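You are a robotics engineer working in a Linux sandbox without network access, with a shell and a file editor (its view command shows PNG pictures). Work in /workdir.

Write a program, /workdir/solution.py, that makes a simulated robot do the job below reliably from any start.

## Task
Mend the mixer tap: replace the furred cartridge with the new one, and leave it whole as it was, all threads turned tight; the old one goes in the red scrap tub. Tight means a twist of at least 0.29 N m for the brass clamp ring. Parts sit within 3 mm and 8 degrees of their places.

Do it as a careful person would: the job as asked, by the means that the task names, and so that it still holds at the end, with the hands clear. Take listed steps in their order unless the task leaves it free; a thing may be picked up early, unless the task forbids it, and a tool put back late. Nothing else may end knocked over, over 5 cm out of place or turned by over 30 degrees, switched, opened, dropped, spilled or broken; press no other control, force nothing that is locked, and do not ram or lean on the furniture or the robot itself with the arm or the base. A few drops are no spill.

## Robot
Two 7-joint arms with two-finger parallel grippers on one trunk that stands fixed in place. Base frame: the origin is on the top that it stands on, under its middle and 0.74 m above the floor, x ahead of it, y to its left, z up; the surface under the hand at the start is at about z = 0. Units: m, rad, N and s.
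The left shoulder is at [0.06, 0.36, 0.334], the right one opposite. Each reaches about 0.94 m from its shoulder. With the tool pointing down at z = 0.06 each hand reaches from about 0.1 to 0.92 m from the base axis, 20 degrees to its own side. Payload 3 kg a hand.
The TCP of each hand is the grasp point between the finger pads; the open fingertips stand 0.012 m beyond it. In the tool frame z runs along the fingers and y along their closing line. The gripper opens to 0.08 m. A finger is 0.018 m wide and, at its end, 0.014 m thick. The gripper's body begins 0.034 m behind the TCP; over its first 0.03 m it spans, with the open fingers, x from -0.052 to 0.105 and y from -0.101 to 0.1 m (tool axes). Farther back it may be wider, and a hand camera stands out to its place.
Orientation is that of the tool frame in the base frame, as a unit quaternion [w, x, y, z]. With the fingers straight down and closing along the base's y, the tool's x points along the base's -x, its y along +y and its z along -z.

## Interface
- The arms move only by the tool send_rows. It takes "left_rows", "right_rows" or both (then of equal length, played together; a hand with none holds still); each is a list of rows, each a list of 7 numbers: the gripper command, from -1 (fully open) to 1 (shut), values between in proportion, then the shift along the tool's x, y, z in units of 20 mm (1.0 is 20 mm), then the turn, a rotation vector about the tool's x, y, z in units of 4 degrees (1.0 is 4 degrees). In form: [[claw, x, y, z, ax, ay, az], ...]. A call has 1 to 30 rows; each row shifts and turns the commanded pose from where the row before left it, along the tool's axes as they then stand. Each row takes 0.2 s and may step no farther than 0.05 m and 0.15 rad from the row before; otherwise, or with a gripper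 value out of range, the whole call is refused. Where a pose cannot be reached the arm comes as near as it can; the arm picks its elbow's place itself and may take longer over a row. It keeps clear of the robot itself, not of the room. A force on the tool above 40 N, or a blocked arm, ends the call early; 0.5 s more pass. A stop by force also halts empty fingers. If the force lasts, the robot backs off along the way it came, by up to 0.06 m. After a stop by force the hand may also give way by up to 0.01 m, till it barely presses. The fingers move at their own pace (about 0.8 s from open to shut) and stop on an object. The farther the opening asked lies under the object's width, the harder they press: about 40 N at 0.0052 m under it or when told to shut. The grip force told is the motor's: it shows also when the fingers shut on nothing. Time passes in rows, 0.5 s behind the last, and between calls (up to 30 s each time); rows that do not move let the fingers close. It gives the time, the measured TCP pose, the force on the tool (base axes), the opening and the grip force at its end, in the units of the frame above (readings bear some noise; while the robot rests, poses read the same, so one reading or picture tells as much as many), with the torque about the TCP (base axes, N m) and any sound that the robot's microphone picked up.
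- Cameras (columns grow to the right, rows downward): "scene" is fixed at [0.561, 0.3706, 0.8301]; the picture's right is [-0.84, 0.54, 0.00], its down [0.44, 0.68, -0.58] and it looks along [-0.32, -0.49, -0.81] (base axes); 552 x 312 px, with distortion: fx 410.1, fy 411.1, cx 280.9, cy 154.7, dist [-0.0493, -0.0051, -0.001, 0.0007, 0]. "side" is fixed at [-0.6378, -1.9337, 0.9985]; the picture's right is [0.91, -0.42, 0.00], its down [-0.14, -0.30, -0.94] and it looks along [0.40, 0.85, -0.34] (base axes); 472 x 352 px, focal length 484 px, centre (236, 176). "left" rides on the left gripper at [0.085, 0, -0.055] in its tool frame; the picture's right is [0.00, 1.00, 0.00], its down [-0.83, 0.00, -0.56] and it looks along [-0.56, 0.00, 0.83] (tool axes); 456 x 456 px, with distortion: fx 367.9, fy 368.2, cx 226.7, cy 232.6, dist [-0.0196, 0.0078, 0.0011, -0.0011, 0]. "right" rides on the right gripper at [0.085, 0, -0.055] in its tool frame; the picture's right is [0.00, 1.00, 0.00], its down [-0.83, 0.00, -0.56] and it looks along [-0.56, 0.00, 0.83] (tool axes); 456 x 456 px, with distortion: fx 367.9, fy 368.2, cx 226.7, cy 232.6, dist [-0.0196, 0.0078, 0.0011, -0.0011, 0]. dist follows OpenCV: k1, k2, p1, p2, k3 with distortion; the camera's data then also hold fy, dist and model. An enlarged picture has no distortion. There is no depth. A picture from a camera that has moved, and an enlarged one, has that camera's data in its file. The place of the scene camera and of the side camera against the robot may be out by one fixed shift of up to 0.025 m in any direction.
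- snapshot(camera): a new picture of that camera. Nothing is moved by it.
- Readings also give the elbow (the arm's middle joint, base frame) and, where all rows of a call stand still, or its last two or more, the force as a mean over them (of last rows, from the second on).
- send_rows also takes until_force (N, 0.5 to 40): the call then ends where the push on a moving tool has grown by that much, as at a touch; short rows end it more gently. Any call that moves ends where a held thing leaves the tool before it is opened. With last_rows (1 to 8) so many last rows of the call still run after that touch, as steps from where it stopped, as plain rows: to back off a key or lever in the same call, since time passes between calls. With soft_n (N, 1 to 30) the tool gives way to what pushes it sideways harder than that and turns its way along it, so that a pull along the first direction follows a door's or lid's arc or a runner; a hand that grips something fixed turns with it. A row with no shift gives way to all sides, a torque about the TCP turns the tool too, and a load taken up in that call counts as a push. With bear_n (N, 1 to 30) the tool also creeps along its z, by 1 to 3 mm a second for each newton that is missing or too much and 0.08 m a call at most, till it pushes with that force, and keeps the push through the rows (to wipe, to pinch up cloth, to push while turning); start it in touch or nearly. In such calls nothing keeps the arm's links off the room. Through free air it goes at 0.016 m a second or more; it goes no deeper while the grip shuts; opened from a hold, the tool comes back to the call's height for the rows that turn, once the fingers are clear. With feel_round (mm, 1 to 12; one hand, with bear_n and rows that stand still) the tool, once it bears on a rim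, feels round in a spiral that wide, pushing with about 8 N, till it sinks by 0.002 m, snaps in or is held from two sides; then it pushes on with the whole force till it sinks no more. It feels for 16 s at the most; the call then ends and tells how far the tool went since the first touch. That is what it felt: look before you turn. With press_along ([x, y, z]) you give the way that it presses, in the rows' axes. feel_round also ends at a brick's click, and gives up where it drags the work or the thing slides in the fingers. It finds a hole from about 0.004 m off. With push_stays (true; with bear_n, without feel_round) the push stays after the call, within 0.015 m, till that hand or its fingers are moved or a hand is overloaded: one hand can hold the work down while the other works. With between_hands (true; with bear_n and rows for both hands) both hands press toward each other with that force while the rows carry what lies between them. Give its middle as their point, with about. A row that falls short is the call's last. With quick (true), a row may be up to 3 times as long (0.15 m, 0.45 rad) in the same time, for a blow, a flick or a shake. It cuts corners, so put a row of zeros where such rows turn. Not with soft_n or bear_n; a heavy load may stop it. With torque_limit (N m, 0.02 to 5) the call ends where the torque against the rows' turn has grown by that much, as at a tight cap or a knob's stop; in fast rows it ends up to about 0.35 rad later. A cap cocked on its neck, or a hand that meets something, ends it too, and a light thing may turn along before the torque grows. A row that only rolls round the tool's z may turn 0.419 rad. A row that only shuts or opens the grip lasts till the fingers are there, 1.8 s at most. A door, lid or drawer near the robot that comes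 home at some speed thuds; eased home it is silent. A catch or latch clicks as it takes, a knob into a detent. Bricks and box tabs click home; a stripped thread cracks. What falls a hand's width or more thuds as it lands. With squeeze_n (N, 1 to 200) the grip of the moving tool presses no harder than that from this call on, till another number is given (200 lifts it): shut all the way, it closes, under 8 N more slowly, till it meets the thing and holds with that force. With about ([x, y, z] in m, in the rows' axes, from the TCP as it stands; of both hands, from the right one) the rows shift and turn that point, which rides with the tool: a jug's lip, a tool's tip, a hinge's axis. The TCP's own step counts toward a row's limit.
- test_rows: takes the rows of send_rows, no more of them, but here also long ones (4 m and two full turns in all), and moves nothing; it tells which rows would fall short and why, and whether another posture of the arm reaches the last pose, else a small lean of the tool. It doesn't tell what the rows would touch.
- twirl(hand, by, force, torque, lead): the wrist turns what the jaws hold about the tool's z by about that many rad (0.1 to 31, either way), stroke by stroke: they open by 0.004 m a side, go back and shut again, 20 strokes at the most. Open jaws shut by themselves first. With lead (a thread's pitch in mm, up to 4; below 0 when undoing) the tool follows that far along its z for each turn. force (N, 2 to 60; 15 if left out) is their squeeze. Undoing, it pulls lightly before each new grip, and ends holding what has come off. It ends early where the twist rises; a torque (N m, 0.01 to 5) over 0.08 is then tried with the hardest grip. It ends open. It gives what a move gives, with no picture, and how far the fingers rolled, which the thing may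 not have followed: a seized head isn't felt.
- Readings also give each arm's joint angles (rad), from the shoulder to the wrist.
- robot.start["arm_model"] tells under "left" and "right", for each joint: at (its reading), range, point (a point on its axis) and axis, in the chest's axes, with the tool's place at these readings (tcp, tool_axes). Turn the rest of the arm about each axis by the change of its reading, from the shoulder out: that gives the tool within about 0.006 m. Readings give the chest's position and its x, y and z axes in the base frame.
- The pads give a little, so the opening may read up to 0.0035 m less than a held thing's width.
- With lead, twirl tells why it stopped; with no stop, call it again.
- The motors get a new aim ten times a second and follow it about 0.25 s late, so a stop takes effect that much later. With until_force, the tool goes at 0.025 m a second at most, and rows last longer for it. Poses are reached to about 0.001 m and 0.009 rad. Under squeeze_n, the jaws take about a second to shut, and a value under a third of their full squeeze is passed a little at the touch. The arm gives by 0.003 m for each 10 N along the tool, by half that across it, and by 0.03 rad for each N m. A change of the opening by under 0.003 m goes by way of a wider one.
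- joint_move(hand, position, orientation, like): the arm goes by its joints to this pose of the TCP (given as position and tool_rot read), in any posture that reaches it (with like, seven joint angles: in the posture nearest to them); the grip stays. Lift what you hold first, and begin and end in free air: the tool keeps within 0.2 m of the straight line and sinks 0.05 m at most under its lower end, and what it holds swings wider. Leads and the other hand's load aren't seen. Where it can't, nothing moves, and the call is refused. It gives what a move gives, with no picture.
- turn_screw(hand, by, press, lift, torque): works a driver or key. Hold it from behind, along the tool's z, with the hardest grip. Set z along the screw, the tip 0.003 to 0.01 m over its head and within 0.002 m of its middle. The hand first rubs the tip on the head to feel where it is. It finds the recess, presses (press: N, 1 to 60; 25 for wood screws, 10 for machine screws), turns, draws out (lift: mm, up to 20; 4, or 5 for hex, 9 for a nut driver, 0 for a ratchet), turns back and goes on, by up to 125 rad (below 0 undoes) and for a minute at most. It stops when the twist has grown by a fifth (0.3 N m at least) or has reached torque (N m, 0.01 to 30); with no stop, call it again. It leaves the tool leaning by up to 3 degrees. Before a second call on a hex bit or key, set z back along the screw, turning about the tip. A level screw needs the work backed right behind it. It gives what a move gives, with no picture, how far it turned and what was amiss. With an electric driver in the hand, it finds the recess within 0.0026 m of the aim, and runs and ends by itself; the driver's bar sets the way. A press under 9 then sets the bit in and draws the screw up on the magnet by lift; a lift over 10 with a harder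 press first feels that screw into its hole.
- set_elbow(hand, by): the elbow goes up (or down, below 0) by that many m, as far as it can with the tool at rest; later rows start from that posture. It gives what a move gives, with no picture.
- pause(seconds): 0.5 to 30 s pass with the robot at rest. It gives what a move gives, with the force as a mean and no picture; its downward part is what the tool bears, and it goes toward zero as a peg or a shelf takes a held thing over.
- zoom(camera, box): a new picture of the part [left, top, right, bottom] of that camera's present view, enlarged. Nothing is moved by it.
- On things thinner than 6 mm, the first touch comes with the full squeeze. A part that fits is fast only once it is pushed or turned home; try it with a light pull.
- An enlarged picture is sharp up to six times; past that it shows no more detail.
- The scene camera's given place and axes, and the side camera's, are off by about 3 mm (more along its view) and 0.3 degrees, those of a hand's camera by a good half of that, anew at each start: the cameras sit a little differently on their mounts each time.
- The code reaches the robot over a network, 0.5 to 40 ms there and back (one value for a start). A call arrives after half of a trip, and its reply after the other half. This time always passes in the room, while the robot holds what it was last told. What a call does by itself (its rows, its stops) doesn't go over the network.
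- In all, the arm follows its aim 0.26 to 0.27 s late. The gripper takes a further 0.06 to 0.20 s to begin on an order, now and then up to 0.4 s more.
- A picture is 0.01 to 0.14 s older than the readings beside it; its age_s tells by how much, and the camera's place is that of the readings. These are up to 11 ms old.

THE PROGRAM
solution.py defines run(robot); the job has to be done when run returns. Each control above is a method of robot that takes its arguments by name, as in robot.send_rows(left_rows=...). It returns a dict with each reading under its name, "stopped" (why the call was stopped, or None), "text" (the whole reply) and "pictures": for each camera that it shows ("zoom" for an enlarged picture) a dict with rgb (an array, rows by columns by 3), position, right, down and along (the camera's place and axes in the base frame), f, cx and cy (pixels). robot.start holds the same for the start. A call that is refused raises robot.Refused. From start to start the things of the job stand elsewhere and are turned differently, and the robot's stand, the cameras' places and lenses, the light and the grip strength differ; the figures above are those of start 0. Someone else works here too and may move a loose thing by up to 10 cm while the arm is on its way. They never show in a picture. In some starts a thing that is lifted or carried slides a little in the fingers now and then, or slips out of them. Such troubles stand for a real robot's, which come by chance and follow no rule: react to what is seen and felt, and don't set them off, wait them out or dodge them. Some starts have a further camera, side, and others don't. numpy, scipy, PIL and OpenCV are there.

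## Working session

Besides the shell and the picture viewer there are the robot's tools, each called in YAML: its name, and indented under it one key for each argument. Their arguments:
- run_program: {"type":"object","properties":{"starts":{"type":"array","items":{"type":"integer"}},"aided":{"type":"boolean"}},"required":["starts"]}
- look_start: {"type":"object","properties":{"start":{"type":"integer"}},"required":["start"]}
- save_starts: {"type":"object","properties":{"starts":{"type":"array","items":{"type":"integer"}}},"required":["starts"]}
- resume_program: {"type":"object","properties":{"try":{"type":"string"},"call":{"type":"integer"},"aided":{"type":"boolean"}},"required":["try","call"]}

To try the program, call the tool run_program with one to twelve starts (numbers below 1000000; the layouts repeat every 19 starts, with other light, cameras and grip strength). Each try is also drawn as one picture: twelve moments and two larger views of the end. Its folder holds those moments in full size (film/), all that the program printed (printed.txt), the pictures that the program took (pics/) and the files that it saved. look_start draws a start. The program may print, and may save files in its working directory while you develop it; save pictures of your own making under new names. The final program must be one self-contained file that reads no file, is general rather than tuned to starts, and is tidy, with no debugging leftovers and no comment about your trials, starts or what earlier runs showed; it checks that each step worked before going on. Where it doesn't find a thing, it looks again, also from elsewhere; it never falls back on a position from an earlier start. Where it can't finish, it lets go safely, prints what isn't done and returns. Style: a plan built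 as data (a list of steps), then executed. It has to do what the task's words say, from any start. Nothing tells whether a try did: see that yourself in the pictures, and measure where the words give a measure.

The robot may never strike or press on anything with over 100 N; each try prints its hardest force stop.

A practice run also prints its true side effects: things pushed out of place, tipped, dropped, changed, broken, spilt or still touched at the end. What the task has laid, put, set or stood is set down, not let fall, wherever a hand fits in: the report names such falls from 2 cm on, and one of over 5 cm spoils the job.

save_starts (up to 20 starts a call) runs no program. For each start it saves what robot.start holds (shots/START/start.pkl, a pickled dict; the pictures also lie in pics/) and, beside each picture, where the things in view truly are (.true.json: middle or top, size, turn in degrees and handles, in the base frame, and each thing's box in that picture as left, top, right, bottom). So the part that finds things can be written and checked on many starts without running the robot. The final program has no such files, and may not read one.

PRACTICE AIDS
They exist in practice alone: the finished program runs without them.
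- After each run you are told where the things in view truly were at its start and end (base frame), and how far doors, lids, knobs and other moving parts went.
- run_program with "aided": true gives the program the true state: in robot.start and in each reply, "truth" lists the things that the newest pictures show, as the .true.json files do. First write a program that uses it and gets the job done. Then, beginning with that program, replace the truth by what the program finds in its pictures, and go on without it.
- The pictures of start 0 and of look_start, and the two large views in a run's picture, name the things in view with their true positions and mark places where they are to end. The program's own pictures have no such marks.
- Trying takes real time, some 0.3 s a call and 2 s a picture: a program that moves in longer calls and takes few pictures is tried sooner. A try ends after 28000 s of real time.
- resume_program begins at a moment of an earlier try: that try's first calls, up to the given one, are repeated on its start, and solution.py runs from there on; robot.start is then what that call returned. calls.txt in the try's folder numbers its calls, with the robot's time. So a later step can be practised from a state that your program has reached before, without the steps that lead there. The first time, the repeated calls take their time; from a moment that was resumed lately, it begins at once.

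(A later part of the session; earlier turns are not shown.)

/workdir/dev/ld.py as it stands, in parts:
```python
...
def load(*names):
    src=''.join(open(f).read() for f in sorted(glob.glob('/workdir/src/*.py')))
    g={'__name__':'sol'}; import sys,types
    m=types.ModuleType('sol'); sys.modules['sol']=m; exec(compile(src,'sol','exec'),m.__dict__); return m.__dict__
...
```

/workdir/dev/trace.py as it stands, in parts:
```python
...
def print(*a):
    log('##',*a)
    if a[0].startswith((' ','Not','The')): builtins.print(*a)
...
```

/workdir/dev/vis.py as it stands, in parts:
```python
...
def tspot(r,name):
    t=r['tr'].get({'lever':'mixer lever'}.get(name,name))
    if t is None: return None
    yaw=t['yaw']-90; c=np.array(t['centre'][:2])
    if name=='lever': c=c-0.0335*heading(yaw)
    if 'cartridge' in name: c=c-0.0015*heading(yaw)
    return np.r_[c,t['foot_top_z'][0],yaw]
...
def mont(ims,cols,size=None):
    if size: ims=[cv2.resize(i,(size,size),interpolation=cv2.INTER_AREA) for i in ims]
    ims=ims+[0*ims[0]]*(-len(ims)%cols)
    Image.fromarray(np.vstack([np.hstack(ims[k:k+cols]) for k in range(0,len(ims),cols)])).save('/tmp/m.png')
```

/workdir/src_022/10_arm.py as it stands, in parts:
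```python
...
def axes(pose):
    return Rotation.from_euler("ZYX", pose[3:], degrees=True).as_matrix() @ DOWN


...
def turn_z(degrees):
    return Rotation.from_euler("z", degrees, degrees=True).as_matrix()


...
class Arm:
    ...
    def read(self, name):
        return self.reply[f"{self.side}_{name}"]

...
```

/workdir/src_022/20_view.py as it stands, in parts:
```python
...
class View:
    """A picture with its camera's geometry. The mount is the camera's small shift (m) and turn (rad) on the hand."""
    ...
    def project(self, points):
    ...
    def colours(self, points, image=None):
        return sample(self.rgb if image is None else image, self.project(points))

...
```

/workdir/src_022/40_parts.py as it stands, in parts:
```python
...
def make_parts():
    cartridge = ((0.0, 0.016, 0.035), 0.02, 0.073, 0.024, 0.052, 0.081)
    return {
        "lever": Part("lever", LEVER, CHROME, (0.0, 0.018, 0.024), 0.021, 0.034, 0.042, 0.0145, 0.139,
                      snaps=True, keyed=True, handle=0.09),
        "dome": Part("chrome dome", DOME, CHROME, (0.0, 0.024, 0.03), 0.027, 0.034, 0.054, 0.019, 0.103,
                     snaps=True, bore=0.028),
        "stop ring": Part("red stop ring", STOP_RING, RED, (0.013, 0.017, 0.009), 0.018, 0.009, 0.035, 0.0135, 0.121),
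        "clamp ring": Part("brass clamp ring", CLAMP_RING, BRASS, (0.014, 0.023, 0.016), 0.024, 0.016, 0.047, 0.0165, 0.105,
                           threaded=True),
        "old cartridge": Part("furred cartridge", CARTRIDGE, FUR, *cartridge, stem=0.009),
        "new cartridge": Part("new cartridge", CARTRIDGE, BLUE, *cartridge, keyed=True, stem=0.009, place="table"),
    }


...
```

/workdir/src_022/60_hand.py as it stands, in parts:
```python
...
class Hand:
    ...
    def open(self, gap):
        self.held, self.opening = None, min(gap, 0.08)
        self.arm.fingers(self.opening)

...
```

View /tmp/m.png

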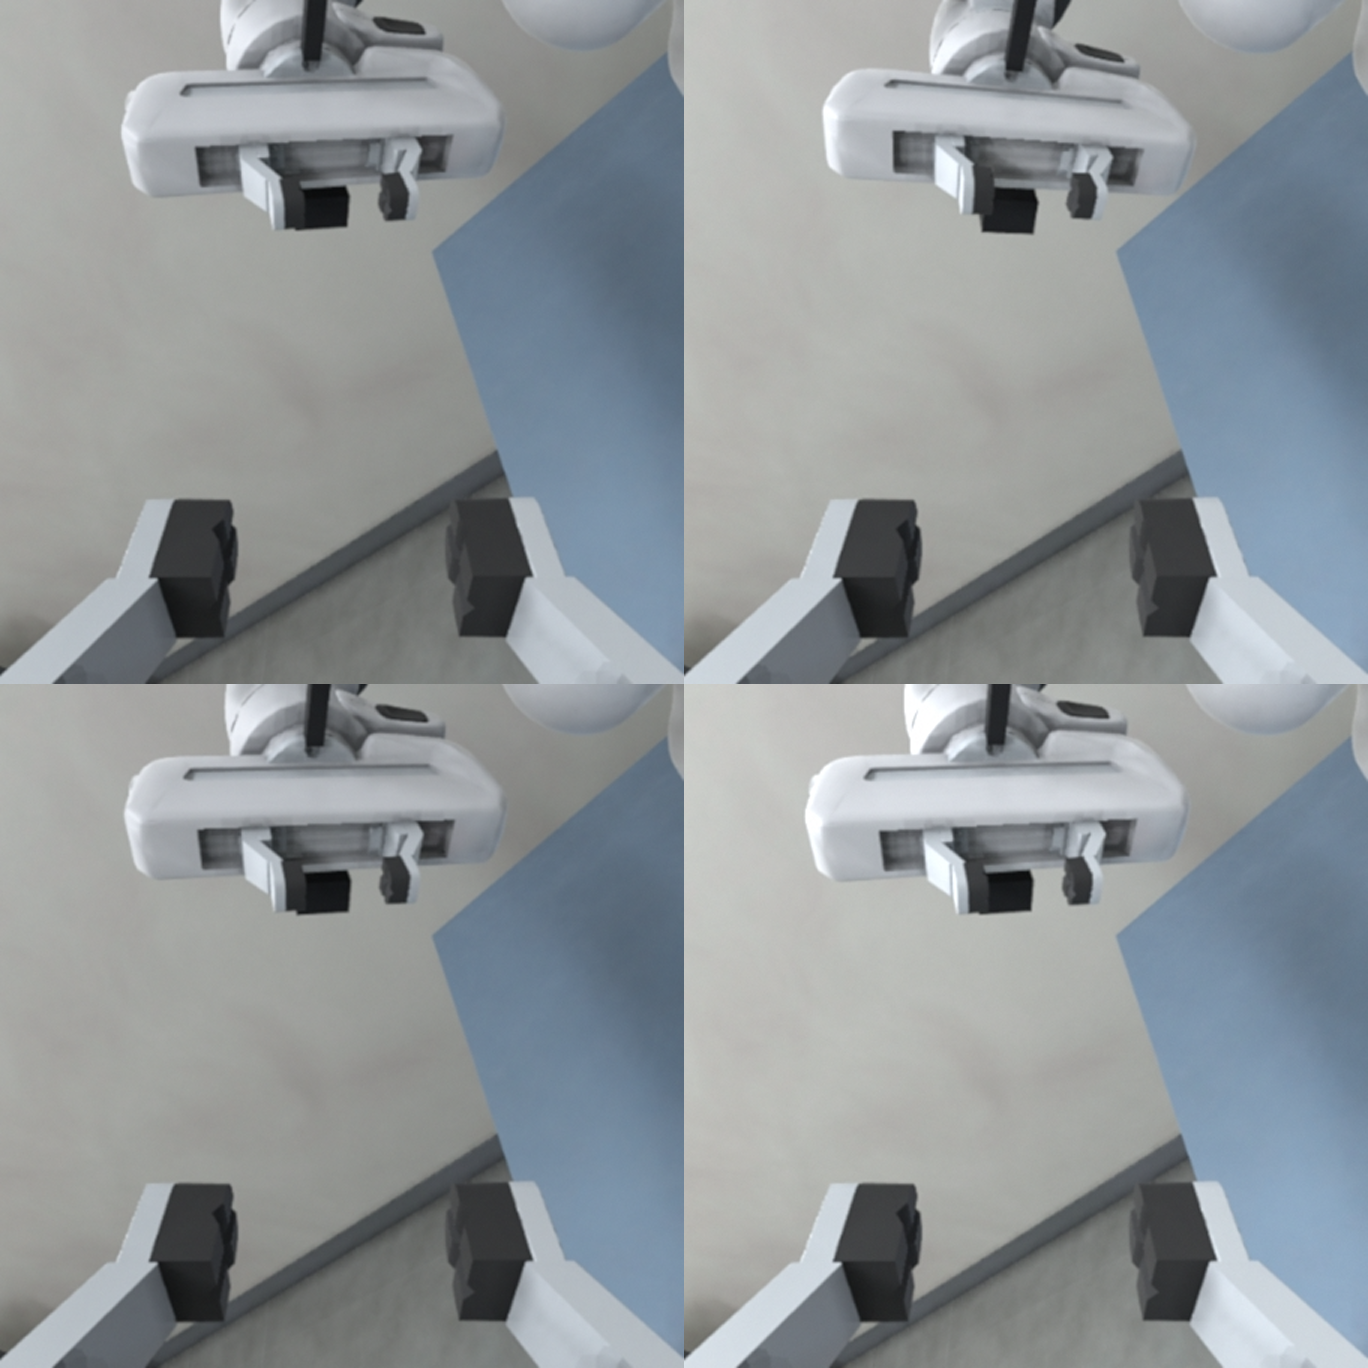

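```bash
cd /workdir && cat > /tmp/a.py <<'E'
exec(open('dev/vis.py').read())
import json
def load_pic(n):
    j=json.load(open(f'runs/024_start4/pics/{n}_left.json')); j['rgb']=np.array(Image.open(f'runs/024_start4/pics/{n}_left.png').convert('RGB')); return j
S=[(load_pic('079'),np.array([0.2802,0.0085,0.36,-180.19,44.82,-89.81]),0.0351),(load_pic('103'),np.array([0.281,0.0082,0.3601,-180,60.09,-90]),0.042)]
for s in (-45,0.1):
    v,p=pickle.load(open(f'runs/026_start4/hand{s}.pkl','rb')); S.append((v,p,0.04))
def boxes(g): return [((-22,22),(-100,100),(-55,-37)),((-32,32),(-100,100),(-100,-55)),((-53,-22),(-16,16),(-55,-16)),((65,105),(-17,17),(-80,-37)),((-9,9),(g,g+14),(-9,12)),((-9,9),(-g-14,-g),(-9,12)),((-11,11),(g+3,g+27),(-37,-9)),((-11,11),(-g-27,-g-3),(-37,-9))]
ims=[]
for v,p,g in S:
    V=View(v); im=cv2.resize(np.asarray(v['rgb'],np.uint8),None,fx=1.6,fy=1.6,interpolation=cv2.INTER_CUBIC)
    for b in boxes(500*g):
        C=np.array(list(product(*b)))/1000
        for i in range(8):
            for k in (1,2,4):
                if not i&k:
                    pts=p[:3]+np.linspace(C[i],C[i|k],12)@axes(p).T
                    if ((pts-V.eye)@V.axes[:,2]).min()>0.015: cv2.polylines(im,[np.int32(V.project(pts)*1.6)],False,(0,255,0),1)
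    ims.append(im)
mont(ims,2)
E
python3 /tmp/a.py
```

```text
(no output)
```

View /tmp/m.png

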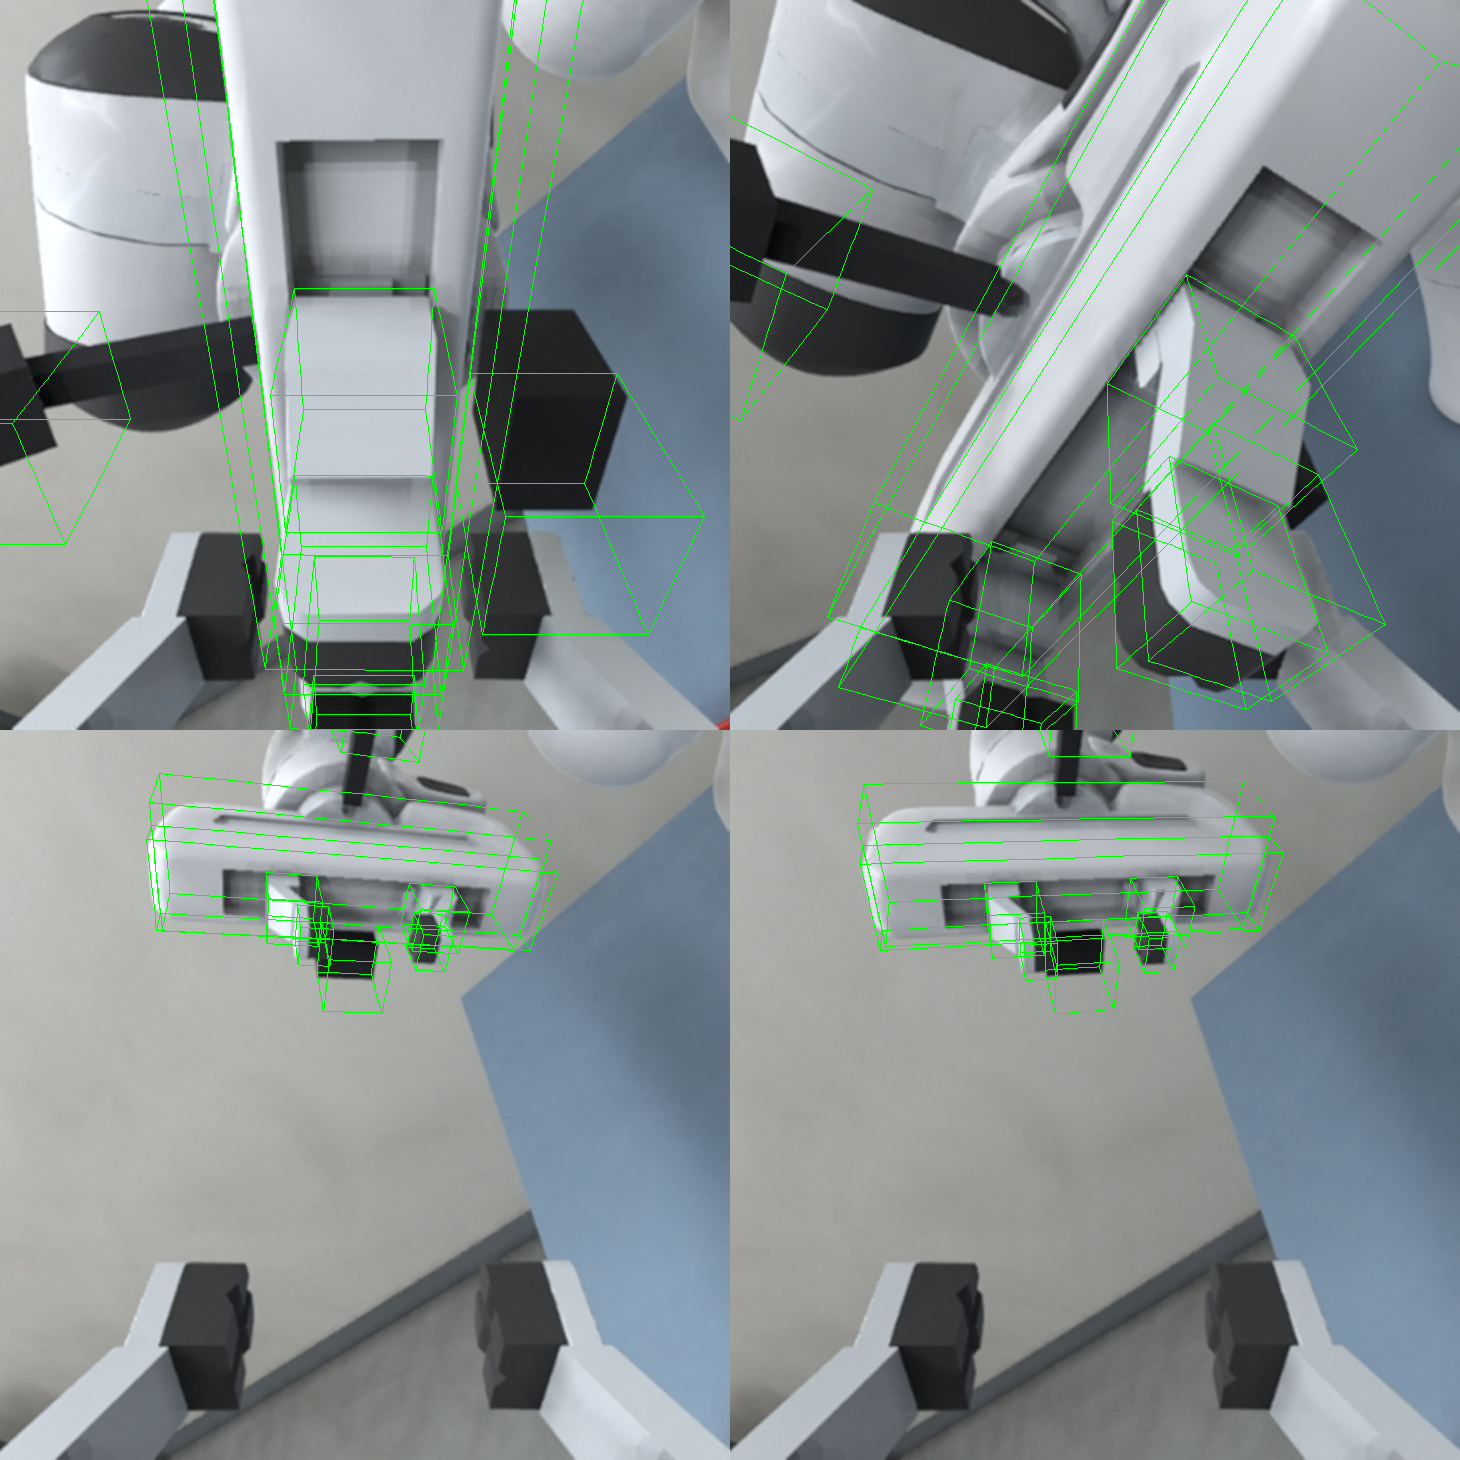

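```bash
cd /workdir && cat > /tmp/a.py <<'E'
exec(open('dev/vis.py').read())
A=pickle.load(open('/tmp/F.pkl','rb'))
def rect(r,name,half,z,step=0.0002):
    t=r['tr'][name]; V=View(r['pic'],r['mount']); o=np.arange(-half,half,step)
    g=np.stack(np.broadcast_arrays(o[None,:],-o[:,None],0.0),-1)@turn_z(t['yaw']-90).T+(*t['centre'][:2],z)
    im=V.colours(g).clip(0,255).astype(np.uint8).copy()
    for k in np.arange(-half,half,0.01):
        i=int(round((k+half)/step)); im[i,::6]=255; im[::6,i]=255
    print(r['run'],t,(V.eye-t['centre'])@turn_z(t['yaw']-90)); return cv2.resize(im,(600,600))
ims=[]
for run,z in (('025_start1',0.025),('025_start9',0.025),('025_start5',0.025),('025_start12',0.012)):
    ims.append(rect([r for r in A if r['run']==run and r['tag']=='fallen lever' and r['kind']=='zoom'][0],'mixer lever',0.06,z))
mont(ims,2); os.rename('/tmp/m.png','/tmp/m2.png')
ims=[]
for run in ('025_start3','025_start1','025_start12','025_start0','025_start5','025_start7','025_start9'):
    Z=[r for r in A if r['run']==run and r['tag']=='fallen red stop ring' and r['kind']=='zoom']
    for r in Z[-1:]:
        im=r['pic']['rgb']; h=len(im); im=cv2.resize(im[h//4:-h//4,h//4:-h//4],(380,380),interpolation=cv2.INTER_CUBIC); cv2.putText(im,str(r['tr']['red stop ring']['tilt']),(3,18),0,0.7,(255,255,0),1); ims.append(im)
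mont(ims,4)
E
python3 /tmp/a.py
```

```text
025_start1 {'name': 'mixer lever', 'centre': [0.358, 0.343, 0.017], 'size': [0.042, 0.109, 0.033], 'yaw': -74.0, 'tilt': 90, 'foot_top_z': [-0.011, 0.045]} [ 0.05 -0.02  0.34]
025_start9 {'name': 'mixer lever', 'centre': [0.543, 0.247, 0.017], 'size': [0.042, 0.109, 0.033], 'yaw': 169.0, 'tilt': 90, 'foot_top_z': [-0.011, 0.045]} [0.   0.05 0.35]
025_start5 {'name': 'mixer lever', 'centre': [0.384, -0.11, 0.017], 'size': [0.042, 0.109, 0.033], 'yaw': -15.0, 'tilt': 90, 'foot_top_z': [-0.011, 0.045]} [-0.03 -0.04  0.34]
025_start12 {'name': 'mixer lever', 'centre': [0.305, 0.165, 0.012], 'size': [0.042, 0.109, 0.033], 'yaw': 69.0, 'tilt': 176, 'foot_top_z': [-0.008, 0.033]} [-0.05  0.01  0.35]
```

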